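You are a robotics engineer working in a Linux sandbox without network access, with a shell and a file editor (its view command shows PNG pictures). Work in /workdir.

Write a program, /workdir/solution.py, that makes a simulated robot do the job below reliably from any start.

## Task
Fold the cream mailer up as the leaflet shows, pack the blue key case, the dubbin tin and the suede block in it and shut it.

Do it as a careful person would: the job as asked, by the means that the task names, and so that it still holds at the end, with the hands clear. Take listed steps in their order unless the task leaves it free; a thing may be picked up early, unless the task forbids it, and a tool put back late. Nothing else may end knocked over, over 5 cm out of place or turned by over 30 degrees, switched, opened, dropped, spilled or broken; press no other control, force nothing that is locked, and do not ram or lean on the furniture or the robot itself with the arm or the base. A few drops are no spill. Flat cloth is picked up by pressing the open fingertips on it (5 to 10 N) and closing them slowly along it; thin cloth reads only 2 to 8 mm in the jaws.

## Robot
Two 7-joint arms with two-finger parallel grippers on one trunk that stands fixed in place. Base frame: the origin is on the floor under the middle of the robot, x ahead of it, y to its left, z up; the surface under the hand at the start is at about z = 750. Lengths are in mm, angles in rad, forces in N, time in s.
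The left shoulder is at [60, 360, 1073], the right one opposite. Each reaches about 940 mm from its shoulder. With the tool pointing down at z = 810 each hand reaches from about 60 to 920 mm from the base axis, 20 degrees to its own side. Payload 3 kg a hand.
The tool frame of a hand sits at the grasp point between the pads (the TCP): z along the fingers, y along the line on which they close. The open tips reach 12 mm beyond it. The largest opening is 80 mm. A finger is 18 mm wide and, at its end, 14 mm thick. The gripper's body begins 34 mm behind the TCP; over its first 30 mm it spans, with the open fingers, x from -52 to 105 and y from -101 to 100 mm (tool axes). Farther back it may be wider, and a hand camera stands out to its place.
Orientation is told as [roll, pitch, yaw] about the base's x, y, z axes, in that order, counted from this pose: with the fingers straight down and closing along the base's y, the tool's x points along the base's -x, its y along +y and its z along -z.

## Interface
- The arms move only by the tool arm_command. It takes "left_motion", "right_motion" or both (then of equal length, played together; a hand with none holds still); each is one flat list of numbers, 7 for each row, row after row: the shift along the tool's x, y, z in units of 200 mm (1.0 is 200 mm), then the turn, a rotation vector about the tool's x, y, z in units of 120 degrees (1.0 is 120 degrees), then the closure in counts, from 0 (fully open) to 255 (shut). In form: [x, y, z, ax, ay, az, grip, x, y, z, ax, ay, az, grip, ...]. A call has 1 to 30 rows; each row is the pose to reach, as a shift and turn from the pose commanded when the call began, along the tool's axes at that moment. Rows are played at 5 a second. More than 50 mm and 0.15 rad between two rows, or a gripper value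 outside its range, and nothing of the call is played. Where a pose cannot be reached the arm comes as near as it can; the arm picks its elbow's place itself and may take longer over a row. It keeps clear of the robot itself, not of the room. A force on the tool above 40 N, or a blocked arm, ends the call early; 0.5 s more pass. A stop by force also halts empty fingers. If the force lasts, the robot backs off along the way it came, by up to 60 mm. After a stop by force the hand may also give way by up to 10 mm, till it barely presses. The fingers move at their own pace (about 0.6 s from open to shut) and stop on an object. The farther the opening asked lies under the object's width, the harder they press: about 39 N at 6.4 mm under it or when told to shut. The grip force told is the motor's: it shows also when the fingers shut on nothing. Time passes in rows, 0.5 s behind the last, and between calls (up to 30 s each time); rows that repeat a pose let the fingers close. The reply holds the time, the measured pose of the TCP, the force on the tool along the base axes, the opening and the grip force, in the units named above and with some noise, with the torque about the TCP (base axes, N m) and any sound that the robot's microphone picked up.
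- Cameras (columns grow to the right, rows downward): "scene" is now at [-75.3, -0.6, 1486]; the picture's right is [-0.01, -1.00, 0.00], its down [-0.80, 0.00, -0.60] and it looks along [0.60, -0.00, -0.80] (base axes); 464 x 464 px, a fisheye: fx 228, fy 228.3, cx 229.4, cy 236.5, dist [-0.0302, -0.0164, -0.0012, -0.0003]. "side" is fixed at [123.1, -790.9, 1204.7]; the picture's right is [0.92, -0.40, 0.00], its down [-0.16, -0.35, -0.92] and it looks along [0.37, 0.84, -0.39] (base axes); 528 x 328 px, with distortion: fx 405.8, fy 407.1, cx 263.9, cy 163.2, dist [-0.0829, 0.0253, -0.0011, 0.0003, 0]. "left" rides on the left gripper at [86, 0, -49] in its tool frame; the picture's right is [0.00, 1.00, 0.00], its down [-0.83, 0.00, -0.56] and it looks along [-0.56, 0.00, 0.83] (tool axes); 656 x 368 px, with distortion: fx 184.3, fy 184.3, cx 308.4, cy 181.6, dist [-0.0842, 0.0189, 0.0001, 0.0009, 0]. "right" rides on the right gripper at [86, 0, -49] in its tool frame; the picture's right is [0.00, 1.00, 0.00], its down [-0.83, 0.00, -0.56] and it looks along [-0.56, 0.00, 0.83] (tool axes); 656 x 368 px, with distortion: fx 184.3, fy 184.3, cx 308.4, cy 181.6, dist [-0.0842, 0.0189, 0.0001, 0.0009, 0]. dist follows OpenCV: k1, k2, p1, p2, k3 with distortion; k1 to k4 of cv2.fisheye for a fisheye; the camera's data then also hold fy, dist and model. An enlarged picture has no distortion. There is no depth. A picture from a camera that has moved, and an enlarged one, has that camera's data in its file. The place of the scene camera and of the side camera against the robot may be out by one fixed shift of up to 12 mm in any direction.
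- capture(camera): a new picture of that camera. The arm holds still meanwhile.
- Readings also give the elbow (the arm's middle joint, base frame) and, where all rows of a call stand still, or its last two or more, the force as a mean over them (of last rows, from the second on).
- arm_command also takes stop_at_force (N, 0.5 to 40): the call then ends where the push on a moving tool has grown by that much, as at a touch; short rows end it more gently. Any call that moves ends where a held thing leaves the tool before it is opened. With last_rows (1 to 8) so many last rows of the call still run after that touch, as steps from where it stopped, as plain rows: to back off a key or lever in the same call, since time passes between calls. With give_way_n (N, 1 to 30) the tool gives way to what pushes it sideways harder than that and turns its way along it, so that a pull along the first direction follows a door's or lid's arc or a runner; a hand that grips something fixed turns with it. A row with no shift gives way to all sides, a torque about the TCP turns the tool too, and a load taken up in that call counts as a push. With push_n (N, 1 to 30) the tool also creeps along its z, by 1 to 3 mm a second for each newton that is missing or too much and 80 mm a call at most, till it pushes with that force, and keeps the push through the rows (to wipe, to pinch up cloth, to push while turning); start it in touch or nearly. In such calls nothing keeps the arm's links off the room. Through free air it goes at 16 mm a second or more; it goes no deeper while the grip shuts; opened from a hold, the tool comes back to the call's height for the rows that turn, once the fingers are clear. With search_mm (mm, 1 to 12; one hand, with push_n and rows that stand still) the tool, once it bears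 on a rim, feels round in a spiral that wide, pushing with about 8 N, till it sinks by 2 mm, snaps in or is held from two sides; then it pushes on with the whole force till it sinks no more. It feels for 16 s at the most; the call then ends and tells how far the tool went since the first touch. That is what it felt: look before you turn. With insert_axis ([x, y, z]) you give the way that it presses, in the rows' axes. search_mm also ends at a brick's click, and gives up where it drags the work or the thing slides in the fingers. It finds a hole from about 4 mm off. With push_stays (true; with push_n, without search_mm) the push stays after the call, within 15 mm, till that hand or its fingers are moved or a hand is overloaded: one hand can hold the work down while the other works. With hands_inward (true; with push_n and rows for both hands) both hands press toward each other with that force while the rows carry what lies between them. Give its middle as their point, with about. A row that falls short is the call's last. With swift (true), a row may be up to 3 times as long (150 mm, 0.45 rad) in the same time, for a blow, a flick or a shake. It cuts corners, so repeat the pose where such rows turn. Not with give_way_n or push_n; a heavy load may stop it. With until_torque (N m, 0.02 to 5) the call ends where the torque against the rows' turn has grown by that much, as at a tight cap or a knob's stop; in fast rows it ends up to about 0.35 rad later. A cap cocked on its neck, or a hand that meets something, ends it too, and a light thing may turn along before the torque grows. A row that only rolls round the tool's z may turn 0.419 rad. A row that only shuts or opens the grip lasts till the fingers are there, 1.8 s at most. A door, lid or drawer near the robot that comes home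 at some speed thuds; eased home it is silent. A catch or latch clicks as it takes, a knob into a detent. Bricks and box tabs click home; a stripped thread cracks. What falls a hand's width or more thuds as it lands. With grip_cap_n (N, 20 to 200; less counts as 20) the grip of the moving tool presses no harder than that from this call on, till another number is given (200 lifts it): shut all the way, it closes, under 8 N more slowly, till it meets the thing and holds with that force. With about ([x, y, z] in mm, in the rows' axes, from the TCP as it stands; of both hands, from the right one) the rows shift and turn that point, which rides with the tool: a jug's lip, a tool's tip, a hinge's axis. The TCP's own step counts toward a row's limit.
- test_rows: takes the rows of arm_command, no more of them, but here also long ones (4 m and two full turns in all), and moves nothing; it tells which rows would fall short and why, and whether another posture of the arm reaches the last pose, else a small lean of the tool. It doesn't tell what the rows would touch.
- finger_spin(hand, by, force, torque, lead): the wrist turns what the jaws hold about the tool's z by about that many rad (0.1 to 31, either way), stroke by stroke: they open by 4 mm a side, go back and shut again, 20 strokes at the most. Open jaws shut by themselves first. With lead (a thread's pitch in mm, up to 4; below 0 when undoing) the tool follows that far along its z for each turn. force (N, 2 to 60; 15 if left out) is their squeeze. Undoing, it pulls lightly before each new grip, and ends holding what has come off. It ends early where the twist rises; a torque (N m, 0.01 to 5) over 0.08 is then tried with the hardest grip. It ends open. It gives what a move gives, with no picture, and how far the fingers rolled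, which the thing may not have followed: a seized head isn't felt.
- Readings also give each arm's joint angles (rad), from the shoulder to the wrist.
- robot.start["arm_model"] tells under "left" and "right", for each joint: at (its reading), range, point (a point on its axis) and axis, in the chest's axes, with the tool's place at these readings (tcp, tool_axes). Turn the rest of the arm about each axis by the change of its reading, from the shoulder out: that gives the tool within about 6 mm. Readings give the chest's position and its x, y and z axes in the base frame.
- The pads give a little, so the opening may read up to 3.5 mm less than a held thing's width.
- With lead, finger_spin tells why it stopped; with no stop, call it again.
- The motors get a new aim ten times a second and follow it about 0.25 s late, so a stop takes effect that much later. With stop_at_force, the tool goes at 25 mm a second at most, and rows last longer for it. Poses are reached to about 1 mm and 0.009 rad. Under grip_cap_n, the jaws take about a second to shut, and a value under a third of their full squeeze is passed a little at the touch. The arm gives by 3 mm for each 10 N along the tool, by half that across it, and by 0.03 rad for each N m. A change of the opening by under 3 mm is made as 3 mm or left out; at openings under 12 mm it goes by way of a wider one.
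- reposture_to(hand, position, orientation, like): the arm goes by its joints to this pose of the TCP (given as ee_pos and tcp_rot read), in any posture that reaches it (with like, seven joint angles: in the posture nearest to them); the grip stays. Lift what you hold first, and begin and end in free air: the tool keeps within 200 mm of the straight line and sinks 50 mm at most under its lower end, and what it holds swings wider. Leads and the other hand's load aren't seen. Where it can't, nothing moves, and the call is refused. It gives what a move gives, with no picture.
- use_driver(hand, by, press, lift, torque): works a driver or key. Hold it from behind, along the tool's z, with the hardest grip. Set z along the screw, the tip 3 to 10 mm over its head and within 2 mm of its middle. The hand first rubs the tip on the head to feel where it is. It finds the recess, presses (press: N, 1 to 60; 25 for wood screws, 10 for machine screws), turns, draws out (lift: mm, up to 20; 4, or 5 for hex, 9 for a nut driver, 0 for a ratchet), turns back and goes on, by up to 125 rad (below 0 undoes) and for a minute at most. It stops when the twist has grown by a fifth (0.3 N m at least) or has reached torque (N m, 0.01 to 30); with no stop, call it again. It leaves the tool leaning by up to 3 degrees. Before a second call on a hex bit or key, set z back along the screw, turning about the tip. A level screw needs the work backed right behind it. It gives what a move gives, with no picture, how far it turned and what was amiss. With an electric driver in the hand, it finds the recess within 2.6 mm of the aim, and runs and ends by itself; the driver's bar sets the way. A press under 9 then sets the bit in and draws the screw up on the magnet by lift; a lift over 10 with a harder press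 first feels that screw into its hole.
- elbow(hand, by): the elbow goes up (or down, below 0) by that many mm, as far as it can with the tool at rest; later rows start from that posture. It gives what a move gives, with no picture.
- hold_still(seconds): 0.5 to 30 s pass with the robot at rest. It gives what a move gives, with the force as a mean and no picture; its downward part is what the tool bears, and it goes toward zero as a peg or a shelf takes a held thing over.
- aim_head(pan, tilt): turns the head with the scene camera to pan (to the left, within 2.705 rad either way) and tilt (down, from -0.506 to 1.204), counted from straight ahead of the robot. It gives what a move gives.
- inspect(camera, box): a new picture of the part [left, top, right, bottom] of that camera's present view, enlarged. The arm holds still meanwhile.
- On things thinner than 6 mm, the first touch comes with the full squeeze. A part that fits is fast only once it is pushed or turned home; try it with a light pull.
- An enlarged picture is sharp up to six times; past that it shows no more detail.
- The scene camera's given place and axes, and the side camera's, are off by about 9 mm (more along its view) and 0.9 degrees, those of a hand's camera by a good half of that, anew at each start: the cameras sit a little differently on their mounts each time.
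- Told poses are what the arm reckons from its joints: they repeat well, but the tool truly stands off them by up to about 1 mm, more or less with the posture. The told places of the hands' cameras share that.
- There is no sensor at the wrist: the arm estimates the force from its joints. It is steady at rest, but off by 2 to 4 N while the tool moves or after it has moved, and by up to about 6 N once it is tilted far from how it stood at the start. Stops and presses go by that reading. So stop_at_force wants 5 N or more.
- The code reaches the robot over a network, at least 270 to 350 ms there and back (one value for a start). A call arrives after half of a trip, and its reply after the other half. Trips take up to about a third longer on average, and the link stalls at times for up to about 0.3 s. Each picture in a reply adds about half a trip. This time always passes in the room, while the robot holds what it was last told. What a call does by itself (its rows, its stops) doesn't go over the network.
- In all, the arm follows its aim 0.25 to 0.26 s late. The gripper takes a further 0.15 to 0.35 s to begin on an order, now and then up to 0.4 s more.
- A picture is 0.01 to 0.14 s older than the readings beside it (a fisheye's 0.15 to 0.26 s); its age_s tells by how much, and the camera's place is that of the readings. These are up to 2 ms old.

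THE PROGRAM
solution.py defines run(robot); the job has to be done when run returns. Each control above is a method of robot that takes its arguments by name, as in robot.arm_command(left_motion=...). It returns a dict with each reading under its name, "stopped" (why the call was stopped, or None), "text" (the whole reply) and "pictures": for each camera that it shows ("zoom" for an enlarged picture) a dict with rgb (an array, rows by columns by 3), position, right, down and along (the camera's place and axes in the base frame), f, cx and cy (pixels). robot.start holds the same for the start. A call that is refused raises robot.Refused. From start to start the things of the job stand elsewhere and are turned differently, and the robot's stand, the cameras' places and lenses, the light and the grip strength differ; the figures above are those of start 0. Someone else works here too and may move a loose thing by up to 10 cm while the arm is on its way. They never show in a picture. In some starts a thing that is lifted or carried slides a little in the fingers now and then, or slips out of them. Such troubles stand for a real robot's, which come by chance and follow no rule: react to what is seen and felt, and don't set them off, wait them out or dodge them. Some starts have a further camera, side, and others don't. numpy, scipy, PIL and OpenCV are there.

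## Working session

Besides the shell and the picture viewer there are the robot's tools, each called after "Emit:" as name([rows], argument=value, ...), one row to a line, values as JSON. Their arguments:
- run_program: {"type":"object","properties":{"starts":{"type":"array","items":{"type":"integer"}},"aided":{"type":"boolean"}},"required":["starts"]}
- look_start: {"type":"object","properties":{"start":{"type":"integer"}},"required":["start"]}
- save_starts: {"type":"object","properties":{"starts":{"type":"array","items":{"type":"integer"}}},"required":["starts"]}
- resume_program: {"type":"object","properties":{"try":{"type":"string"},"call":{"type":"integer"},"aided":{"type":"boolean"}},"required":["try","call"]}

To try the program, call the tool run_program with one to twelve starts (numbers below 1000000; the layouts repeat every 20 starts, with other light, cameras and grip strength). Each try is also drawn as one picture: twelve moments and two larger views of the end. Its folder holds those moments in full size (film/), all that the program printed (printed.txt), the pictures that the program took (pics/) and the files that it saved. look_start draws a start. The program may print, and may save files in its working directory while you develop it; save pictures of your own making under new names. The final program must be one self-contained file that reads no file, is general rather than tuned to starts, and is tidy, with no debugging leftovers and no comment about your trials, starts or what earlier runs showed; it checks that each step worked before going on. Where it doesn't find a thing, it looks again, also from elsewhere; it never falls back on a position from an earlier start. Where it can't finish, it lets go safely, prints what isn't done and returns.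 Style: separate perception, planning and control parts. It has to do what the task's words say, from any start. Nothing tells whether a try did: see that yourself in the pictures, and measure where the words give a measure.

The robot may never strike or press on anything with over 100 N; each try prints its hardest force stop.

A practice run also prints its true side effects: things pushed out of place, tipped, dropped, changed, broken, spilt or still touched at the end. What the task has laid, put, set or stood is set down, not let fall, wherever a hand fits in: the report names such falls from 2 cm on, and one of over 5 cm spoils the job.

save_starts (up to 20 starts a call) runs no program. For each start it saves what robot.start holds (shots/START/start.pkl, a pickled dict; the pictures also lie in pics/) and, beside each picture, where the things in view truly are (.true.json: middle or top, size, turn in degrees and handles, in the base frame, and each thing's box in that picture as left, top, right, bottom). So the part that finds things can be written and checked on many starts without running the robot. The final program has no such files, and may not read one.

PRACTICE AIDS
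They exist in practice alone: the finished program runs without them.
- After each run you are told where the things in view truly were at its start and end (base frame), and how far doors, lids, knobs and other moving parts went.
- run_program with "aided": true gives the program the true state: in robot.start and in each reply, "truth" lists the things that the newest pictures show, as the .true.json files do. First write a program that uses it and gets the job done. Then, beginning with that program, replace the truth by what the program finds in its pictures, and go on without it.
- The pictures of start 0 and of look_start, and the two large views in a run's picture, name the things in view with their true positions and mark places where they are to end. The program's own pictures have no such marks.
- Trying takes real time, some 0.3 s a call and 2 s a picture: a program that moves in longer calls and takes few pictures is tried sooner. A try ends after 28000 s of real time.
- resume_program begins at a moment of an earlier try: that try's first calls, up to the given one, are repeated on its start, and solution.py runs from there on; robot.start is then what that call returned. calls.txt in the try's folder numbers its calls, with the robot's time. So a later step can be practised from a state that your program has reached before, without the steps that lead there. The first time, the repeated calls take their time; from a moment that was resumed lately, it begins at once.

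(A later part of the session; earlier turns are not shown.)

```bash
cd /workdir; cat src/d_control.py | sed -n 441,860p
```

```text
        swept = np.vstack([card_points(Mailer(pose.x, pose.y, pose.yaw))[::3] for pose in poses])

        def out_of_the_way(name):
            xy = self.things[name].origin[None, :2]
            return (parking_room(name, xy, swept, self.far, self.bench, [])[0] > 0
                    and self.grasp_for(name, to_pack=True).merit > 5)

        for name in THING_SIZE:
            self.until(lambda: out_of_the_way(name), lambda: self.park(name, swept),
                       [self.hand_for(self.things[name])], 4, f'the {name} is in the way')

    # ----- the front and back walls --------------------------------------------------------------

    def work_alone(self, hand):
        self.arms.stand_by(OTHER[hand.name])

    def front_hand(self, goal_yaw):
        name, turned = front_grip(self.mailer, goal_yaw)
        hand = getattr(self, name)
        self.work_alone(hand)
        hand.flipped = turned
        return hand

    def lever(self, hand, pry):
        hand.play(pry.straddle(), grip_cap_n=200)
        for _ in range(5):
            rock, shift = pry.levelling(hand.measured), pry.easing(hand.force)
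            if not rock and np.abs(shift / (0.5, 0.5, 0.9)).max() < 1:
                break
            hand.play([moved(pry.rocked(hand.held, rock), shift)] * 2)
        held = jaws(hand.held, hand.width)
        width = held.width - 4
        hand.play([jaws(moved(held, -0.05 * row * Z), width) for row in range(1, 5)], grip_cap_n=20)
        stiffness = np.clip(hand.grip / max(hand.width - width, 1), 1.5, 4)
        for number, leg in enumerate(pry.tilts()):
            closing = (pry.SQUEEZE - hand.grip) / stiffness
            width -= max(closing, 3.05) if closing > (0.5 if number else 1.5) else 0
            stroke = [pry.lifted(held, angle) for angle in leg]
            hand.play([jaws(step, width) for step in stroke + stroke[-1:]])
            if hand.grip < 2:
                break
            held = moved(held, min(pry.easing(hand.force)[2] + 1, 0) * Z)
        hand.play(pry.leave(jaws(hand.held, hand.width)), jolts=1, grip_cap_n=200)
        self.arms.settle(hand.name)

    def pry(self, hand, flap):
        """Lift the edge of a flap that lies flat, far enough to get a finger under it."""
        def lift():
            pry = Pry(flap, self.fold(flap))
            hand.set_out([pry.look()], pry.straddle(), [pry.lifted(pry.straddle()[-1], 34)])
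            self.look(cameras=('scene', hand.name))
            self.lever(hand, Pry(flap, self.fold(flap)))
            self.look({flap: self.fold(flap) + 12}, ('scene', hand.name))

        demands = iter(Pry.ENOUGH[flap] - np.linspace(0, 3, 13))
        self.until(lambda: self.fold(flap) >= next(demands), lift, [hand], 12,
                   f'the {flap} flap stays flat')

    def pinch(self, hand, stroke):
        hand.play(stroke, jolts=1, grip_cap_n=200)
        if not 0.8 < hand.width < 6:
            raise Blocked('the jaws missed the front wall')

    def slide(self, goal):
        """Draw the blank to a place by its standing front wall."""
        def there():
            return (np.hypot(self.mailer.x - goal.x, self.mailer.y - goal.y) < 12
                    and abs(wrap(self.mailer.yaw - goal.yaw)) < 5)

        def draw():
            leg = split_path(slide_path(self.mailer, goal, self.bench))[0]
            hand = self.front_hand(leg[-1].yaw)
            grip = hand.own(pinch_front(90, 35, 0, 30)[-1])
            self.arms.set_out(hand.name, [placed(self.mailer, hand.own(Pry('front').look())),
                                          *(placed(pose, grip) for pose in leg)])
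            self.look(cameras=('scene', hand.name))
            self.pinch(hand, pinch_front(self.fold('front'), 35, 0, 30))
            grip = hand.own(hand.held)
            self.arms.play({hand.name: [placed(pose, moved(grip, 1.5 * Z))
                                        for pose in finely([self.mailer, *leg[1:]])]
                            + [placed(leg[-1], grip)]})
            self.mailer = Mailer(leg[-1].x, leg[-1].y, leg[-1].yaw, self.mailer.folds)
            hand.play(unpinch(hand.held, 64, self.fold('front')))
            self.arms.settle(hand.name)
            self.look({'front': self.fold('front') + 2}, ('scene', hand.name))

        self.until(there, draw, [self.left, self.right], 4, 'the blank did not slide into place')
        self.left.flipped = self.right.flipped = False
        self.stand_by(self.left, self.right)
        self.look()

    def hold_flat(self, hand):
        stroke = hand.in_world(press_flat())[hand.name]
        self.arms.prepare(hand.name, stroke, over_floor(self.mailer))
        hand.travel(press_flat()[0])
        hand.play(press_flat())
        hand.play([moved(hand.held, np.clip((hand.push - 17) / 2.6, -4, 3) * Z)] * 2)

    def leave_flat(self, hand):
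        hand.play(lift_off(hand.held))
        self.stand_by(hand)

    def stand_front(self):
        hand = self.front_hand(self.mailer.yaw)

        def hook():
            self.pry(hand, 'front')
            hand.set_out([Pry('front').look()], hook_front(20), bend_front(hook_front(20)[-1]))
            hand.play(hook_front(self.fold('front')), grip_cap_n=20)
            hand.play([hand.held] * 2 + bend_front(hand.held), grip_cap_n=200)
            hand.travel(Pry('front').look())
            self.look({'front': 60}, ('scene', hand.name))

        self.until(lambda: self.fold('front') > 52, hook, [hand], 4, 'the front wall does not stand')
        hand.flipped = False

    def stand_back(self):
        def crease():
            way_in, push, steps, away = crease_front(self.fold('front'))
            self.right.set_out(way_in, push, steps, away)
            self.right.play(push, 80)
            self.right.press(steps, 12, 15)
            self.right.play(away, 100)
            self.stand_by(self.right)
            self.look({'front': 75}, ('scene', 'right'))

        def swing():
            if self.fold('back') + self.fold('lid') > 20:
                raise Failed('the lid has bent instead of the back wall')
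            self.pry(self.right, 'tuck')
            hook, push, steps, away = raise_back(self.fold('tuck'))
            self.right.set_out([Pry('tuck').look()], hook, push, steps, away)
            self.right.play(hook)
            self.right.play(push, 120)
            self.right.press(steps, 24, 12)
            self.right.play(away, 120)
            self.stand_by(self.right)
            self.look({'back': 75, 'lid': 0}, ('scene', 'right'))

        if self.fold('back') > 55:
            return
        self.slide(self.near)
        self.hold_flat(self.left)
        self.until(lambda: self.fold('front') > 68, crease, [self.right], 2,
                   'the front wall springs back')
        self.until(lambda: self.fold('back') > 55, swing, [self.right], 3,
                   'the back wall does not stand')
        self.leave_flat(self.left)

    def turn_ears(self):
        self.slide(self.far)
        for worker, holder in ((self.right, self.left), (self.left, self.right)):
            self.hold_flat(holder)
            for wall in ('back', 'front'):
                ear = f'{worker.name} {wall} ear'

                def sweep():
                    way_in, turning, away = (fold_back_ear(self.fold('back')) if wall == 'back'
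                                             else fold_front_ear())
                    worker.set_out(way_in, turning, away)
                    worker.play(way_in[1:])
                    worker.play(turning, 100)
                    worker.play(away)
                    self.stand_by(worker)
                    self.look({ear: 80, wall: 72}, ('scene', worker.name))

                self.until(lambda: self.fold(ear) > 65, sweep, [worker], 3, f'the {ear} springs back')
            self.leave_flat(holder)

    # ----- the side walls ------------------------------------------------------------------------

    def hold_front(self, hand):
        stroke = pinch_front(self.fold('front'), 60, -30, 36)
        hand.set_out(stroke, tip_blank(stroke[-1], [12]))
        self.pinch(hand, stroke[1:])

    def leave_front(self, hand):
        hand.play(unpinch(hand.held, 56))
        self.stand_by(hand)

    def raise_flat_wall(self, worker, holder):
        """Tip the blank so that the worker gets under the side wall, and stand that up."""
        self.hold_front(holder)
        level = holder.held
        worker.set_out([ramp((235, 0, 110)), ramp((212, 0, 64))], raise_wall(), *roll_wall())
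        self.arms.play({**holder.in_world(tip_blank(level, (4, 8, 12))),
                        **worker.in_world([ramp((235, 0, 66))])})
        worker.play([ramp((212, 0, 64))])
        self.arms.play({**holder.in_world(tip_blank(level, (9, 6, 3, 0))),
                        **worker.in_world([ramp((x, 0, 64)) for x in (210, 208, 205, 201)])})
        worker.play(raise_wall(), 120)

    def rolled(self, side):
        return (abs(self.fold(f'{side} outer') - 90) < 10
                and abs(self.fold(f'{side} top') + self.fold(f'{side} inner') - 180) < 20)

    def lock(self, hand):
        """Lean on the rolled wall and shut the jaws, which sweeps its tabs into their slots."""
        def play(width, *heights):
            hand.play([astride_wall(z, width) for z in heights], jolts=1, grip_cap_n=200)

        for depth in (15.5, 13.5, 17) * 2:
            play(15, 26, 26, 26, 23, 21, 19, 17.5, depth)
            play(3, *[depth] * 5)
            if hand.width > 11:
                play(3, 19, 21, 23, 25, 25, 25, 23, 21, 19, depth)
            if not 7 < hand.width < 17:
                return
            play(3, 13, 11, 10, 10, 14, 17)
            play(15, 17, 17, 17)
            self.arms.settle(hand.name)
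            play(15, 17, 15, 13, 11, 9, 9)
            hand.press([astride_wall(z, 15) for z in (7, 5.5)], 26)
            clicked = self.arms.clicks > 2 * len(self.locked)
            if hand.height < (19 if clicked else 18):
                self.locked.add(hand.name)
                return

    def roll_and_lock(self, hand):
        """Take a side wall from wherever it is to where its tabs are home."""
        outer, top, inner = (self.fold(f'{hand.name} {part}') for part in ('outer', 'top', 'inner'))
        self.locked.discard(hand.name)
        if self.rolled(hand.name):
            hand.set_out(clear_wall()[::-1])
            hand.play(clear_wall()[::-1])
        else:
            over, down, sweep = roll_wall()
            upright = raise_wall_again(outer) + over if top + inner < 60 else straddle_wall(outer)
            hand.set_out([beside_wall()], upright, down, sweep)
            hand.play(upright, 120, jolts=1)
            hand.play(down + sweep, jolts=3, grip_cap_n=200)
        self.lock(hand)
        hand.play([astride_wall(20, hand.held.width)] + clear_wall())
        self.stand_by(hand)

    def look_at_wall(self, side):
        self.look({f'{side} {part}': 90 for part in ('outer', 'top', 'inner', 'front ear', 'back ear')}
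                  | {'front': 88, 'back': 88})

    def lift_wall(self, worker, holder):
        side = worker.name

        def lift():
            self.raise_flat_wall(worker, holder)
            worker.play(lower_wall(), 150)
            self.leave_front(holder)
            self.stand_by(worker)
            self.look({f'{side} outer': 43, f'{side} top': 1, f'{side} inner': 1,
                       'front': max(80, self.fold('front'))})

        self.until(lambda: self.fold(f'{side} outer') > 25, lift, [worker, holder], 4,
                   f'the {side} wall stays flat')

    def roll_first_wall(self):
        def roll():
            way_in, squeeze = square_walls()
            self.left.set_out(to_level(), way_in, squeeze, leave_walls())
            self.left.play(to_level() + way_in)
            idle = self.left.push
            self.left.play(squeeze)
            self.left.press([moved(squeeze[-1], -depth * Z) for depth in (1, 2, 3)], idle + 9)
            self.roll_and_lock(self.right)
            self.left.play(leave_walls())
            self.stand_by(self.left)
            self.look_at_wall('right')

        self.look()
        self.lift_wall(self.right, self.left)
        self.until(lambda: 'right' in self.locked and self.rolled('right'), roll,
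                   [self.right, self.left], 3, 'the right wall does not lock')

    def roll_second_wall(self):
        def roll():
            self.hold_front(self.right)
            self.roll_and_lock(self.left)
            self.leave_front(self.right)
            self.look_at_wall('left')

        self.lift_wall(self.left, self.right)
        self.until(lambda: 'left' in self.locked and self.rolled('left'), roll,
                   [self.left, self.right], 3, 'the left wall does not lock')

    # ----- packing and shutting ------------------------------------------------------------------

    def in_box(self, name):
        x, y, _ = self.mailer.to_local(self.things[name].origin)
        return abs(x) < 80 and abs(y) < 50

    def put_in(self, name):
        hand = self.hand_for(self.things[name])
        gate = placed(self.mailer, gateway(SIDE[hand.name]))
        way = [placed(self.mailer, target) for target in into_box(*BERTHS[name])]
        grasp = self.grasp_for(name, to_pack=True).open
        self.arms.set_out(hand.name, [jaws(moved(gate, 40 * Z), 80), *route(hand.name, gate, grasp),
                                      *route(hand.name, grasp, gate), *way])
        grasp = jaws(self.pick_up(name, hand, to_pack=True).open, 0)
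        lifted = moved(grasp, 40 * Z)
        across = route(hand.name, lifted, gate, self.arms.leaflet)
        self.arms.play({hand.name: [moved(grasp, 8 * Z), lifted, *across, *way, way[-1]]},
                       carrying=True)
        out = [jaws(target, hand.width + 6) for target in way[-1:] * 3 + way[-3::-1]]
        self.arms.play({hand.name: out + [jaws(moved(gate, 40 * Z), 80)]}, 150)
        self.things[name] = Frame(*tip_of(way[-1])[:2], self.mailer.yaw + 90)
        self.stand_by(hand)
        self.look()
        self.things[name] = self.locate(name)

    def pack(self):
        for name in BERTHS:
            self.until(lambda: self.in_box(name), lambda: self.put_in(name), [self.left, self.right],
                       6, f'the {name} is not in the box')

    def clamp_wing(self, hand):
        """Fold a wing flat against the lid and keep both between the jaws."""
        way_in, folding = fold_wing(max(0, self.fold(f'{hand.name} wing') - 3))
        hand.set_out(beside_wing(), way_in, folding, leave_wing(folding[-1]), lean_on_wall(),
                     beside_wing()[::-1])
        hand.play(beside_wing() + way_in)
        hand.play(folding, 80)

    def turn_left_wing(self):
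        def turn_wing():
            self.hold_front(self.right)
            self.clamp_wing(self.left)
            self.left.play([self.left.held] * 4)
            self.left.play(leave_wing(self.left.held) + beside_wing()[:1], 120)
            self.stand_by(self.left)
            self.leave_front(self.right)
            self.look({'left wing': 95})

        self.until(lambda: self.fold('left wing') > 89, turn_wing, [self.left, self.right], 3,
                   'the left wing springs back')

    def take_tuck(self, lid):
        """Fold the tuck flap in and keep it and the lid between the left hand's jaws."""
        way_in, folding = fold_tuck(self.fold('tuck'), lid)
        self.left.set_out(over_tuck(), way_in, folding, lower_lid(lid), press_lid())
        self.left.play(over_tuck() + way_in)
        self.left.play(folding, 80)

    def hold_box(self):
        hand, idle = self.right, self.right.push
        hand.play(lean_on_wall())
        hand.press([moved(hand.held, -depth * Z) for depth in np.arange(2, 15, 2)], idle + 21)

    def gather_flaps(self):
        """With the lid upright, turn the right wing and the tuck flap in."""
        self.turn_left_wing()
        self.hold_front(self.left)
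        self.clamp_wing(self.right)
        self.leave_front(self.left)
        self.look({'right wing': 172}, ('scene', 'left'))
        self.take_tuck(0)
        self.left.play(lower_lid(0)[:1] * 3)
        self.right.play(leave_wing(self.right.held), 120)
        self.right.play(lean_on_wall()[:1])
        self.look({'right wing': 103, 'tuck': 110}, ('scene', 'right'))
        if self.fold('right wing') < 89:
            raise Failed('the right wing springs back')

    def tuck_in(self, lid):
        self.left.play(lower_lid(lid), 80)
        for stroke in let_tuck_go():
            self.left.play(stroke)

    def shut(self):
        """Shut the lid from upright, from where it has sprung back to, or from nearly home."""
        left, right, lid = self.left, self.right, self.fold('lid')
        if lid < 20:
            self.gather_flaps()
            self.hold_box()
            self.tuck_in(0)
        else:
            right.set_out(beside_wing(), lean_on_wall())
            right.play(beside_wing() + lean_on_wall()[:1])
            self.hold_box()
            if lid < 70:
                self.take_tuck(lid)
                self.look({'tuck': 112}, ('scene', 'right'))
                self.tuck_in(lid)
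            else:
                way_in = over_tuck() + [drawn_back(press_lid()[0], 70)]
                left.set_out(way_in, press_lid())
                left.play(way_in)
        left.play(press_lid(), 60, jolts=1)
        left.play(lift_off(left.held))
        self.stand_by(left)
        right.play(lean_on_wall()[1::-1] + beside_wing()[:1])
        self.stand_by(right)
        self.look(SPRUNG_LID)
        if self.fold('lid') < 85:
            raise Failed('the lid stands open')


def attempt(job, step):
    """Do a step, taking it up again after trouble. Return the trouble that remains, if any."""
    trouble = None
    for _ in range(3):
        try:
            if trouble:
                job.start_over()
            step()
            return None
        except (Failed, Blocked, job.arms.robot.Refused) as error:
            trouble = error
            job.let_go()
    return trouble


def run(robot):
    job = Job(robot)
    steps = job.steps()
    for number, (_, step) in enumerate(steps):
        if trouble := attempt(job, step):
            print(f'Stopped: {trouble}. Not done: {", ".join(name for name, _ in steps[number:])}.')
            return
    print('The mailer is folded, packed and shut.')
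```

```bash
cd /workdir; cat src/c_planning.py
```

```text
# =================================================================================================
# Planning: the use of the table
# =================================================================================================

CLEAR_OF_BOX = 260.0    # a hand works freely this far to the side of the mailer's middle
SHOULDER = np.array([60.0, 360, 1073])
CAMERA_SWEEP = {'right': 270.0, 'left': 90.0}   # middle of the azimuths that each wrist reaches


def standby(hand):
    """High beside the work, hiding none of it and with the camera on it."""
    return Aim(np.array([480.0, -300 * SIDE[hand], 1150]), tool(CAMERA_SWEEP[hand], -15), 80)


def over_blank(hand, blank, azimuth):
    x, y, _ = blank.to_world(BLANK_MIDDLE)
    return aim((x + 55 * cos(azimuth) - 15, y - 160 * SIDE[hand], TABLE_Z + 210), tool(azimuth), 80)


def route(hand, start, goal, leaflet=None):
    """The way between two aims that turns the wrist round the side it can go, off the leaflet."""
    first, last = (wrap(azimuth_of(target) - CAMERA_SWEEP[hand]) for target in (start, goal))
    halfway = between(start, goal, np.linalg.norm(goal.tcp - start.tcp) / 2 + 1e-3, np.inf)[0]
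    corners = [start, goal]
    if abs(first - last) > 150:
        corners.insert(1, halfway._replace(axes=tool(CAMERA_SWEEP[hand] + (first + last) / 2)))
    way = through(corners, 39, 7.9)
    if leaflet is not None:
        room = min(25, *(clearance(end, leaflet) - 1 for end in (start, goal)))
        for index in range(len(way) - 1):
            while clearance(way[index], leaflet) < room:
                way[index] = moved(way[index], -8 * X)
    return way + [goal]


def overreach(hand, target):
    """By how much the flange is too near its shoulder, or too far, at and just above an aim."""
    flanges = [drawn_back(target, FLANGE + by).tcp for by in (0, 100)]
    spans = np.linalg.norm(flanges - SHOULDER * (1, -SIDE[hand], 1), axis=1)
    return max(0, 340 - spans.min(), spans.max() - 745)


def standby_postures(hand, arm, posture):
    """The postures in which an arm can wait at its standby, the one nearest to `posture` first."""
    postures = np.array([posture])
    tcp, axes, _, _ = arm.forward(postures)
    for step in route(hand, Aim(tcp[0], axes[0], 80), standby(hand)):
        postures, _ = arm.toward(postures, step)
    return arm.swings(postures[0], standby(hand))


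def ranked_postures(hand, arm, postures, aims, other_arm):
    """Unlike postures at the standby, by the strain of going from there through some aims and back.

    Strain is a joint near its end, a forearm near the other arm or an elbow near the trunk. The
    first of the postures is the present one and the second the natural one; both are preferred.
    """
    way = (route(hand, standby(hand), aims[0]) + through(aims, 40, 10)
           + route(hand, aims[-1], standby(hand)))
    strain, moving = 0, postures
    for step in way:
        moving, miss = arm.toward(moving, step)
        forearm = arm.spine(moving)[:, :7]
        gap = np.linalg.norm(forearm[:, :, None] - other_arm, axis=-1).min(axis=(1, 2))
        elbow, wrist = forearm[:, 0], forearm[:, -1]
        strain = np.maximum(strain, np.column_stack([
            13 - arm.room(moving), 5 * miss, (200 - gap) / 4, (-130 - elbow[:, 0]) / 8,
            (150 - wrist[:, 0]) / 4, (200 + SIDE[hand] * elbow[:, 1]) / 40]))
    cost = (strain ** 2).sum(1) / 8 + 3 * np.linalg.norm(postures - postures[1], axis=1)
    cost[0] -= 1
    ranked = []
    for posture in postures[np.argsort(cost)]:
        if all(np.linalg.norm(posture - better) > 0.7 for better in ranked):
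            ranked.append(posture)
    return ranked


def work_places(bench):
    """Where the blank lies to have its back raised, and where the rest is done."""
    middle = (bench.left + bench.right) / 2
    y = float(np.clip(0, middle - 60, middle + 60))
    in_reach = min(430, 440 - y / 2)
    near = max(min(bench.foot_at([y - 90, y + 90]).min() - 372, in_reach), bench.front + 58)
    far = min(bench.foot_at([y - 200, y + 200]).min() - 225, max(near + 40, 490))
    off_left_shoulder = np.clip(345 - near, 0, 50)
    return Frame(min(near, far), y - off_left_shoulder, SQUARE), Frame(far, y, SQUARE)


def slide_path(start, goal, bench):
    """Poses that take the flat blank to its goal, off the leaflet and on the table."""
    outline = np.vstack([FLAT_OUTLINE, [(x, -160, 0) for x in (-70, 70)]])
    spin = wrap(goal.yaw - start.yaw)
    first, last = start.to_world(BLANK_MIDDLE), goal.to_world(BLANK_MIDDLE)
    path = []
    for share in np.linspace(0, 1, int(abs(spin) / 8 + np.linalg.norm(last - first) / 40) + 2):
        yaw = start.yaw + share * spin
        pose = Frame(*(first + share * (last - first) - turn(Z, yaw) @ BLANK_MIDDLE)[:2], yaw)
        if abs(spin) > 40:
            pose.x += max(0, bench.front - pose.to_world(FLAT_OUTLINE)[:, 0].min())
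        x, y, _ = pose.to_world(outline).T
        by_leaflet = (y > bench.foot[0, 1] - 40) & (y < bench.foot[1, 1] + 40)
        pose.x -= np.max((x + 30 - bench.foot_at(y))[by_leaflet], initial=0)
        path.append(pose)
    return path + [goal]


def split_path(path):
    """Cut a path into legs that a wrist can turn through without a new grip."""
    if abs(wrap(path[-1].yaw - path[0].yaw)) <= 125:
        return [path]
    cut = next(i for i, pose in enumerate(path) if abs(wrap(path[-1].yaw - pose.yaw)) < 100)
    return [path[:cut + 1], path[cut:]]


def finely(path):
    """Poses along a path at which no part of the blank moves fast, easing in and out."""
    poses = np.array([(pose.x, pose.y, pose.yaw) for pose in path])
    poses[:, 2] = np.unwrap(poses[:, 2], period=360)
    steps = np.diff(poses, axis=0)
    along = np.r_[0, np.cumsum(np.hypot(*steps[:, :2].T) + 4.4 * np.abs(steps[:, 2]) + 1e-6)]
    count = int(along[-1] / 24) + 1
    stops = np.r_[0, 0.3, 1:count, count - 0.3, count] / count * along[-1]
    return [Frame(*(np.interp(stop, along, column) for column in poses.T)) for stop in stops]


def front_grip(mailer, goal_yaw):
    """The hand for the front wall of a turned blank, and whether it is used turned round."""
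    spin = wrap(goal_yaw - mailer.yaw)
    hand = 'left' if mailer.to_world((0, -60, 0))[1] > 40 else 'right'
    azimuth = mailer.yaw + (180 if hand == 'left' else 0)
    return hand, abs(wrap(azimuth + spin / 2 - CAMERA_SWEEP[hand])) > 90


def thing_points(name, thing):
    length, width = THING_SIZE[name]
    share = 0.7 if length == width else 1.0
    return thing.to_world([(x * length * share, y * width * share, z)
                           for x in np.linspace(-0.5, 0.5, 9) for y in np.linspace(-0.5, 0.5, 5)
                           for z in (8, THING_HEIGHT)])


def card_points(mailer):
    return np.array([a + (b - a) * share for outline in mailer.outlines()
                     for a, b in zip(outline, np.roll(outline, 1, axis=0))
                     for share in np.linspace(0, 1, 12)])


# A way to take a thing: the aim with open jaws, the thing's size between them, and how easy it is.
Grasp = namedtuple('Grasp', 'open span merit')


def choose_grasp(hand, name, thing, obstacles, to_pack):
    """The grasp with the most room. To be packed, a thing is held upright and across its width."""
    length, width = THING_SIZE[name]
    options = []
    for heading in range(0, 360, 30 if length == width else 90):
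        azimuth, span = thing.yaw + heading, length if heading % 180 else width
        if abs(wrap(azimuth - CAMERA_SWEEP[hand])) > 125 or span > (width if to_pack else 65):
            continue
        for lean in (0,) if to_pack else (0, -20, 20, -35, 35):
            target = aim(thing.to_world((0, 0, 4.5 + 9 * abs(sin(lean)))), tool(azimuth, lean),
                         min(80, span + 24))
            room = min(clearance(drawn_back(target, by), obstacles) for by in (0, 30, 65, 100))
            merit = (min(room, 15) - overreach(hand, target) / 3 - abs(lean) / 10
                     - abs(wrap(azimuth - 180)) / 60 - (span - width) / 8)
            options.append(Grasp(target, span, merit))
    return max(options, key=lambda grasp: grasp.merit)


def parking_room(name, xy, swept, work, bench, others):
    """How far places on the table are from everything that a waiting thing must keep off."""
    radius = np.hypot(*THING_SIZE[name]) / 2 - 4
    x, y = xy.T
    room = [KDTree(swept[:, :2]).query(xy)[0] - radius - 15,
            np.abs(y - work.y) - CLEAR_OF_BOX,
            x - bench.front - radius - 10,
            np.minimum(y - bench.right, bench.left - y) - THING_SIZE[name][1] / 2 - 15]
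    room += [np.hypot(x - other.x, y - other.y) - radius - 55 for other in others]
    return np.min(room, axis=0)


def parking_aim(hand, name, grasp, swept, work, bench, others):
    """Where to put a held thing down: the nearest place out of the way that is easy to fetch from."""
    edge = bench.left if hand == 'left' else bench.right
    xy = np.array([(x, y) for x in np.arange(bench.front, work.x + 300, 10)
                   for y in np.linspace(work.y, edge, 45)])
    room = parking_room(name, xy, swept, work, bench, others)
    leaflet, tip, lean = bench.leaflet_points(), tip_of(grasp.open), lean_of(grasp.open)
    azimuths = [180, CAMERA_SWEEP[hand]]
    fetched = azimuths if grasp.span == THING_SIZE[name][1] else azimuths[::-1]
    cost = np.hypot(*(xy - tip[:2]).T) + 50 * np.maximum(0, 12 - room)
    for x, y in xy[np.argsort(cost)]:
        for azimuth, later in zip(azimuths, fetched):
            goal = aim((x, y, tip[2] + 0.5), tool(azimuth, lean), 0)
            fetch = aim((x, y, tip[2]), tool(later), 80)
            if not overreach(hand, goal) + overreach(hand, fetch) and min(
                    clearance(target, leaflet) for target in (goal, drawn_back(goal, 100), fetch)) > 30:
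                return goal


# =================================================================================================
# Planning: strokes
#
# A stroke is a list of aims in the mailer's frame, written for the right hand. The left hand
# plays its mirror image.
# =================================================================================================

def press_flat():
    """Hold the blank down by the flat side wall."""
    axes = tool(0, -12)
    return [aim((211, 0, z), axes, 70, camera_side=8) for z in (70, 9, 9, 6, 4.5, 3, 1.5, 0, -1.5)]


def over_floor(mailer):
    """The space that a hand needs to work over the middle of the mailer."""
    return mailer.to_world([(x, y, z) for x in (-40, 40) for y in (-120, -40, 40)
                            for z in (220, 320, 420)])


def lift_off(held):
    return [moved(held, 10 * Z), moved(held, 120 * Z)]


class Pry:
    """Lifting a flap by its edge.

    One fingertip lies against the edge while the other presses the card behind the crease. The
    jaws squeeze lightly and the hand rocks on the pressing finger, so that the edge goes up with it.
    """
    # The flap's direction, its crease, its length and the place along it for the fingers.
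    FLAPS = {'front': (-1, -56.5, 60.3, -35), 'tuck': (1, 227, 54, -20)}
    ENOUGH = {'front': 20, 'tuck': 23}      # the fold at which a finger gets under the flap
    PRESS = 26.0        # N on the card
    SQUEEZE = 12.5      # N on the edge; with much more the pressing finger skids

    def __init__(self, flap, angle=0.0):
        self.out, self.crease, self.length, self.x = self.FLAPS[flap]
        self.reach, height = self.length * cos(angle), self.length * sin(angle)
        self.flat = height < 4
        self.behind = min(17, 76 - self.reach)
        self.raised = max(0, height - 9)
        self.slant = np.degrees(np.arcsin(self.raised / (self.reach + self.behind + 11)))

    def look(self):
        return aim((self.x + 50, self.crease + self.out * 10, 150), tool(0), 80)

    def straddle(self):
        width = self.reach + self.behind

        def at(gap, z, tilt):
            return aim((self.x, self.crease + self.out * (self.reach + gap), z + self.raised),
                       tool(0, 0, self.out * (tilt + self.slant)), width, -self.out * width / 2)

        return ([at(6, z, -3.5) for z in (60, 7, 7, 4.5, 3, 2)] + [at(gap, 1, -3.5) for gap in (4, 2, 0)]
                + [at(-2, *step) for step in ((0.8, -3), (0.5, -2), (-0.5, -1), (-2.5, 0.5),
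                                              (-5, 1), (-5, 1))])

    def rocked(self, held, angle):
        pivot = held.tcp + held.axes @ (0, self.out * (held.width / 2 + 11), 9)
        return swung(held, pivot, X, self.out * angle)

    def easing(self, force):
        """The shift that leaves the right press and next to no drag on the card."""
        return (force - (0, 2 * self.out, self.PRESS)) * (0.13, 0.13, 0.38)

    def levelling(self, measured):
        """The rocking that brings the free fingertip to just above the table."""
        below = self.out * measured.axes[2, 1] * (measured.width + 14)
        if not self.flat or 1.45 < below < 1.9:
            return 0.0
        return min(0.5, np.degrees((below - 1.7) / (measured.width + 14)))

    def tilts(self):
        """The rocking that lifts the flap, in legs between which the squeeze is topped up."""
        legs = ((2, 5, 8, 12, 16), (19, 22), (25, 28), (31, 34))
        return [[max(0, tilt - self.slant) for tilt in leg] for leg in legs if leg[-2] > self.slant]

    def lifted(self, held, angle):
        return moved(self.rocked(held, angle),
                     -self.out * 3 * np.radians(angle) * Y - min(angle / 12, 1.5) * Z)

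    def leave(self, held):
        return [jaws(moved(held, z * Z), held.width + 4) for z in (5, 12, 18)] + [
            aim((self.x, self.crease + self.out * (self.length - 36), 45), tool(0), 78), self.look()]


def front_spot(x, up, angle):
    return spot('front', x, -56.5 - up, angle)


def hook_front(angle):
    """Get a pad under the lifted front wall and close the jaws until it stands between them.

    The hand tilts toward the wall meanwhile, as the jaws would jam on card that lies far aslant.
    """
    x, edge = -35, front_spot(0, 60.3, angle)[1]

    def under(y, z, width):
        return aim((x, y, z), tool(0, 0, 3), width, across=width / 2)

    def holding(fold, tilt, up=46):
        slant = fold + tilt
        width = (PAD + BOARD * cos(slant)) * cos(slant) / sin(slant) + BOARD * sin(slant)
        return aim(front_spot(x, up, fold), tool(0, 0, tilt), width, across=width / 2, up=PAD)

    raising = [(28, 8)] * 2 + [(30, 16)] * 2 + [(36, 19)] * 3
    pinching = [(45, 22)] * 2 + [(56, 23)] * 2 + [(67, 23)] * 3 + [(78, 12), (90, 0)]
    return ([under(edge - 6, z, 62) for z in (60, 10, 10, 4, 2)] + [under(edge + 8, 2, 48)] * 4
            + [holding(*step) for step in raising]
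            + [jaws(holding(*step), 0) for step in pinching + [(90, 0, up) for up in (39, 33, 33)]])


def bend_front(held):
    """Bend the pinched front wall inward and let it go near where it will stay."""
    pivot = np.array([0, -56.5, BOARD / 2])
    stroke = [swung(held, pivot, X, 90 - fold) for fold in (100, 110, 120, 122, 122, 90, 80, 68)]
    return stroke + [jaws(stroke[-1], 40)] * 2 + [jaws(moved(stroke[-1], 60 * Z), 40)]


def pinch_front(angle, x, lean, up):
    """Take the standing front wall between the jaws."""
    def at(fold, along, width):
        middle = (front_spot(x, along, fold) + 1.5 * np.array([0, sin(fold), cos(fold)]))
        return aim(middle, tool(0, lean), width)

    first = at(angle, up + 12, 54)
    above = [drawn_back(first, by) for by in (85, 15)]
    return above + [first, at((angle + 90) / 2, up, 54)] + [at(90, up, 0)] * 5


def unpinch(held, width, rest=90):
    """Let the front wall go, giving way as it springs back so that it does not shove the blank."""
    opened = jaws(moved(held, -max(0, 33 * cos(rest) - 9) * Y), width)
    return [opened] * 3 + [drawn_back(opened, 100)]


def crease_front(angle):
    """Push the front wall far inward: the way in, the last steps and the way out."""
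    def at(fold, above=0):
        return aim(front_spot(35, 52, fold) + above * Z, tool(0, 0, np.clip(97 - fold, 0, 33)),
                   30, across=15)

    folds = [angle - 8] + list(np.linspace(angle, 130, 9))
    return ([at(angle - 8, 40)], [at(fold) for fold in folds],
            [at(fold) for fold in (138, 144, 150, 155)],
            [at(130), at(110), at(97)] + [aim((35, -62, z), tool(0), 30) for z in (60, 110)])


# The rear finger's way behind the lid: how far it is along the card from the back crease, the folds
# of the back wall and the lid, the hand's tilt and its opening. A finger that slides from the tuck
# flap to the lid under load sticks and buckles both, so the lid is let spring back for that.
BEHIND_LID = ([(196, 85, 10, -5, 44), (196, 95, 10, -15, 44), (198, 105, 10, -28, 44)]
              + [(200, 112, 10, -37, 44)] + [(200, 118, 10, -40, 44)] * 3
              + [(201, 105, 6, -40, 44), (202, 90, 3, -40, 44), (200, 74, 2, -40, 44)]
              + [(196, 60, 1, -42, 72)] * 3 + [(177, 60, 1, -45, 72), (165, 66, 1, -46, 72)]
              + [(163, 77, 2, -45, 72), (162, 92, 3, -45, 72), (162, 106, 4, -46, 72)]
              + [(162, 118, 5, -48, width) for width in (72, 72, 54, 36, 18, 0, 0, 0)])


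def raise_back(tuck):
    """Hook the tuck flap and swing the lid up, then push the back wall far inward."""
    x = 20

    def point(along, back, lid, flap=0):
        y = 56.5 + along
        name = 'back' if y < 117.3 else 'lid' if y < 227 else 'tuck'
        return spot(name, x, y, *(back, lid, flap)[:('back', 'lid', 'tuck').index(name) + 1])

    def rear(place, width, tilt=0, up=0.0):
        return aim(place, tool(0, 0, tilt), width, across=-width / 2, up=up)

    def shut(along, back, lid, tilt):
        return aim(point(along, back, lid), tool(0, 0, tilt), 0, across=12)

    edge = point(224.8, 0, 0, tuck)[1]
    hook = [rear((x, edge + 7, z), 58, -2) for z in (60, 6, 6, 3, 1.2)]
    hook += [rear((x, edge - 3, 1.2), 58, -2)] * 3 + [rear((x, edge - 9, 3), 58)]
    swing = [rear(point(209, back, min(10, back + 4), tuck + 6), 44 if back > 4 else 58, 0, 17.5)
             for back in (0, 3, 6, 10, 15, 22, 30, 38, 45, 52, 60, 68, 75)]
    swing += [rear(point(along, back, lid, tuck + lid / 2), width, tilt)
              for along, back, lid, tilt, width in BEHIND_LID]
    push = [shut(150, 118, 5, -46), shut(120, 120, 4, -42), shut(85, 124, 3, -38),
            shut(54, 130, 0, -28)]
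    steps = [shut(53, back, 0, -20) for back in (138, 144, 150, 155)]
    away = [shut(53, 135, 0, -25), shut(55, 115, 0, -40), shut(60, 95, 0, -52),
            aim((x, 142, 102), tool(0, 0, -40), 0), aim((210, 150, 200), tool(0), 0)]
    return hook + swing, push, steps, away


# Fold of a back ear, and with it the hand's azimuth, lean and tilt and the height of the touch.
BACK_EAR_TURN = np.array([(-5, 18, -28, 2, 29), (25, 0, -29, 0, 29), (55, -17, -30, -2, 29),
                          (85, -35, -26, -6, 32), (100, -48, -20, -8, 35), (115, -60, -15, -7, 36),
                          (130, -70, -12, -5, 36), (145, -82, -11, -3, 36), (160, -90, -12, -6, 35)])


def fold_back_ear(back):
    """Sweep the ear round with one finger of the open hand: the way in, the sweep, the way out."""
    def at(fold, offset=(0, 0, 0), wall=78):
        azimuth, lean, tilt, up = (np.interp(fold, BACK_EAR_TURN[:, 0], column)
                                   for column in BACK_EAR_TURN.T[1:])
        return aim(spot('right back ear', 130, 56.5 + up, wall, fold) + offset,
                   tool(azimuth, lean, tilt), 76, across=-38, up=3, camera_side=-8)

    return ([at(-5, offset, min(back, 78)) for offset in ((55, 8, 90), (35, 8, 4), (0, 7, 0))],
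            [at(fold) for fold in (-5, 10, 25, 40, 55, 70, 85, 100, 115, 130, 140, 148, 155, 155, 155)],
            [at(140), at(125), at(110), at(100, (0, -5, 10)), at(100, (0, -10, 50)),
             aim((150, -50, 130), tool(-60), 76)])


def fold_front_ear():
    """Sweep the ear round with the shut fingers: the way in, the sweep, the way out."""
    def at(fold, offset=(0, 0, 0)):
        axes = tool(-90, np.interp(fold, (0, 45, 100), (-22, -18, 0)),
                    np.interp(fold, (0, 45, 100, 140), (0, -25, -26, -14)))
        touch = spot('right front ear', 130, -56.5 - np.interp(fold, (0, 90), (24, 28)), 76, fold)
        return aim(touch + offset, axes, 0, across=14 * np.clip(4 * sin(fold), -1, 1), up=4,
                   camera_side=-9 * np.clip(4 * cos(fold), -1, 1))

    return ([at(0, (0, -25, 80)), at(0, (0, -14, 0))],
            [at(fold) for fold in (0, 15, 30, 45, 60, 75, 90, 105, 120, 135, 150, 160, 160, 160)],
            [at(140), at(120), at(100), at(85), at(80, (6, 0, 50)),
             aim((200, -40, 140), tool(-80), 0)])


def tip_blank(held, angles):
    """With the front wall in the jaws, lift the far side of the blank."""
    return [swung(held, np.array([93.0, 0, 0]), Y, angle) for angle in angles]


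def at_wall(point, tilt, width, across=0.0, up=0.0):
    return aim(np.add(point, (0, -10, 0)), tool(-90, 0, -tilt), width, across, up)


def wall_spot(along, *folds):
    return spot('right inner', 161 + along, 0, *folds)


def ramp(point):
    """The shut fingers, slanted so that a side wall rides up on them."""
    return at_wall(point, 42, 0, 16, 12)


def beside_wall():
    return aim((250, -20, 160), tool(-90), 0)


def raise_wall():
    """From under the side wall, stand it up."""
    return ([ramp(wall_spot(57.5, *folds)) for folds in ((35, 4, 3), (45, 5, 4), (53, 6, 5))]
            + [at_wall(wall_spot(45, *folds), tilt, 0, 14)
               for folds, tilt in (((65, 6, 5), 42), ((78, 6, 5), 38), ((90, 8, 6), 32))])


def lower_wall():
    return (raise_wall()[-2:2:-1] + [at_wall(wall_spot(45, fold, 0, 0), 42, 0, 14)
                                     for fold in (55, 42, 35)]
            + [ramp((235, 0, 66)), beside_wall()])


def raise_wall_again(outer):
    start = np.clip(outer - 8, 25, 70)
    first = at_wall(wall_spot(45, start, 0, 0), 42, 0, 14)
    return [moved(first, 40 * X), first] + [
        at_wall(wall_spot(45, *folds), tilt, 0, 14)
        for folds, tilt in (((45, 0, 0), 42), ((60, 0, 0), 42), ((75, 3, 2), 38), ((90, 8, 6), 32))
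        if folds[0] > start]


def straddle_wall(outer):
    """Take a side wall that has sprung back half rolled between the open jaws, and stand it up."""
    def at(fold):
        return at_wall(spot('right outer', 143, 0, fold), min(44, 96 - fold), 46, -23)

    folds = np.linspace(np.clip(outer - 7, 35, 85), 90, 6)
    return [drawn_back(at(folds[0]), by) for by in (80, 60, 40)] + [at(fold) for fold in folds]


def roll_wall():
    """Bend the top of the side wall over, then close the jaws to bring the inner wall down."""
    def inside(top, inner, along, tilt):
        point = wall_spot(along, 90, top, inner)
        width = (95.2 - point[0] - PAD * min(0, sin(tilt))) / cos(tilt)
        return at_wall(point, tilt, width, width / 2)

    over = [at_wall(wall_spot(45, 90, top, inner), tilt, width, 14 + width / 2)
            for top, inner, tilt, width in ((15, 8, 28, 16), (22, 10, 25, 32), (30, 10, 22, 48),
                                            (45, 10, 20, 52), (60, 10, 17, 52), (72, 10, 14, 52))]
    down = [inside(*step) for step in ((88, 12, 37, 8), (94, 22, 39, 2), (96, 34, 40, -4),
                                       (96, 46, 40, -8), (96, 56, 40, -8), (96, 62, 40, -8))
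            for _ in range(2)]
    sweep = [jaws(at_wall((94.7, 0, 45.5), tilt, width, -width / 2, PAD), told)
             for width, tilt, told in ((23, -8, 18), (21, -6, 15), (19, -4, 12), (17, -2, 12),
                                       (15, 0, 7), (13, 1, 7), (11, 1, 3), *[(9.4, 0, 3)] * 3)]
    return over, down, sweep


def astride_wall(z, width):
    """Over the rolled wall, whose top meets the palm when the tips are about 18 mm up."""
    return at_wall((89.8, 0, z), 0, width)


def clear_wall():
    return [astride_wall(20, 50)] * 3 + [astride_wall(30, 50), at_wall((100, -10, 110), 0, 50)]


def to_level():
    """Turn the hand from pointing down to pointing at the mailer's side."""
    return [aim((200, -40, 200), tool(-90), 80), aim((190, 0, 150), tool(180, 86), 80)]


def square_walls():
    """Press on the ears' upper corners and draw them together, which stands both walls upright."""
    def at(x, z, width):
        return aim((x, 0, z), tool(180, 87), width, camera_side=-9)

    return ([at(140, 85, 80), at(100, 72, 80), at(88, 67, 80)],
            [at(88, z, width) for z, width in ((64, 80), (62, 80), (61, 72), (60, 64), (59, 56),
                                               (58, 48), (57, 40), (56.5, 40), (56.5, 40))])


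def leave_walls():
    return [aim((x, 0, z), tool(180, 87), width, camera_side=-9)
            for x, z, width in ((88, 66, 40), (100, 74, 60), (150, 90, 80))] + to_level()[::-1]


# Where each thing goes along the mailer, and the tilt of the hand that keeps its palm off the walls.
BERTHS = {'blue key case': (-42, -12), 'dubbin tin': (41, 12), 'suede block': (0, 0)}


def gateway(side):
    """A point on the way between the box and a thing that passes in front of the lid's wings."""
    return aim((side * CLEAR_OF_BOX, -30, 95), tool(-90), 0)


def into_box(x, tilt):
    """The way down to where a thing is let go, off the front wall; the palm just clears the walls."""
    def at(share, y, z, lean):
        return aim((share * x, y, z), tool(-90, lean, tilt), 0)

    return [at(0.6, -30, 85, -8), at(0.6, 0, 80, -8), at(0.6, 0, 62, -8), at(0.85, 0, 45, -4),
            at(1, 1, 28, 0), at(1, 5, 23.5, 0)]


LID_UP = 88.7           # fold of the back wall in the finished tray


def lid_direction(angle):
    return np.array([0, cos(angle), sin(angle)])


def lid_point(x, along, lid=0.0):
    return (np.array([x, 56.5, BOARD / 2]) + 60.8 * lid_direction(LID_UP)
            + along * lid_direction(LID_UP + lid))


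def fold_flap(crease, outward, axes, first, last, radius, slant=0.0):
    """Fold a flap of the upright lid with the leading finger, ending with the jaws astride it."""
    inward = lid_direction(LID_UP + 90)
    leading = np.sign(axes[:, 1] @ inward)

    def face(fold, along):
        return (crease + along * (cos(fold) * outward + sin(fold) * inward)
                + BOARD / 2 * (sin(fold) * outward - cos(fold) * inward))

    def at(fold, width, offset=0.0):
        back = FINGER if fold < 90 + slant else 0
        return aim(face(fold, radius + back * cos(slant)) + offset, axes, width,
                   across=leading * (width / 2 + back))

    def squeezing(fold):
        span = ((face(fold, radius) - crease) @ inward + BOARD / 2) / cos(slant)
        return at(fold, max(0, span + np.interp(fold, (120, 150), (6, 0))))

    folds = [fold for fold in (100, 112, 124, 135, 146, 157, 168, 175) if fold <= last]
    first = min(first, 65)
    behind = 16 * (sin(first) * outward - cos(first) * inward)
    return ([at(first, 0, behind + 60 * outward), at(first, 0, behind)],
            [at(*step) for step in zip(np.linspace(first, 88, 7), (0, 10, 20, 30, 38, 38, 38))]
            + [squeezing(fold) for fold in folds + folds[-1:] * 3])


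def beside_wing():
    return [aim((220, -30, 170), tool(-90), 0), aim((220, 40, 150), tool(180, 80), 0)]


def fold_wing(angle):
    return fold_flap(lid_point(82, 62), X, tool(180, 80), angle, 175, 27)


def leave_wing(held):
    return [jaws(moved(held, offset), width)
            for offset, width in (((0, -8, 0), 25), ((0, -15, 0), 42), ((20, -15, 0), 42),
                                  ((130, -15, 0), 42))]


def lean_on_wall():
    """Hold the box down by the top of its side wall, clear of the lid."""
    return [aim((x, -8, z), tool(180, 83), 64, camera_side=-9)
            for x, z in ((150, 90), (96, 72), (90.5, 68), (90.5, 68), (90.5, 64), (90.5, 62),
                         (90.5, 60), (90.5, 60))]


def over_tuck():
    return [aim((200, 20, 270), tool(-90), 0), aim((100, 60, 280), tool(0), 0)]


def fold_tuck(angle, lid):
    strokes = fold_flap(lid_point(30, 109.7), lid_direction(LID_UP), turn(X, -25) @ tool(0),
                        angle, 112, 25, 25)
    return [[swung(step, lid_point(0, 0), X, lid) for step in stroke] for stroke in strokes]


def lid_and_tuck(lid, tuck, tilt, wider=0.0):
    """One fingertip on the lid and the other on the tuck flap, holding their angle."""
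    crease, heading = lid_point(30, 109.7, lid), LID_UP + lid
    axes = turn(X, tilt) @ tool(0)
    touch = (crease + 25 * lid_direction(heading + tuck)
             + BOARD / 2 * lid_direction(heading + tuck - 90))
    inward = lid_direction(heading + 90)
    width = ((touch - crease) @ inward + BOARD / 2) / (axes[:, 1] @ inward)
    return aim(touch - width * axes[:, 1], axes, width + wider, across=-(width + wider) / 2)


def lower_lid(first):
    """Bring the edge of the tuck flap down behind the front wall."""
    folds = [first] + [lid for lid in (*range(5, 31, 5), 38, 46, 54, 60, 66, 72) if lid > first]
    return [lid_and_tuck(lid, 112, lid - 25) for lid in folds]


def let_tuck_go():
    """Take the front finger out over the front wall in stages, each awaited."""
    return [[lid_and_tuck(72, 112, tilt, wider)] * 3 for tilt, wider in ((47, 11), (45, 26))]


def press_lid():
    return [lid_and_tuck(lid, 112, tilt, 26)
            for lid, tilt in ((73, 44), (76, 38), (80, 32), (85, 28), (89, 25), (92, 25), (93, 25))
            for _ in range(2)]
```

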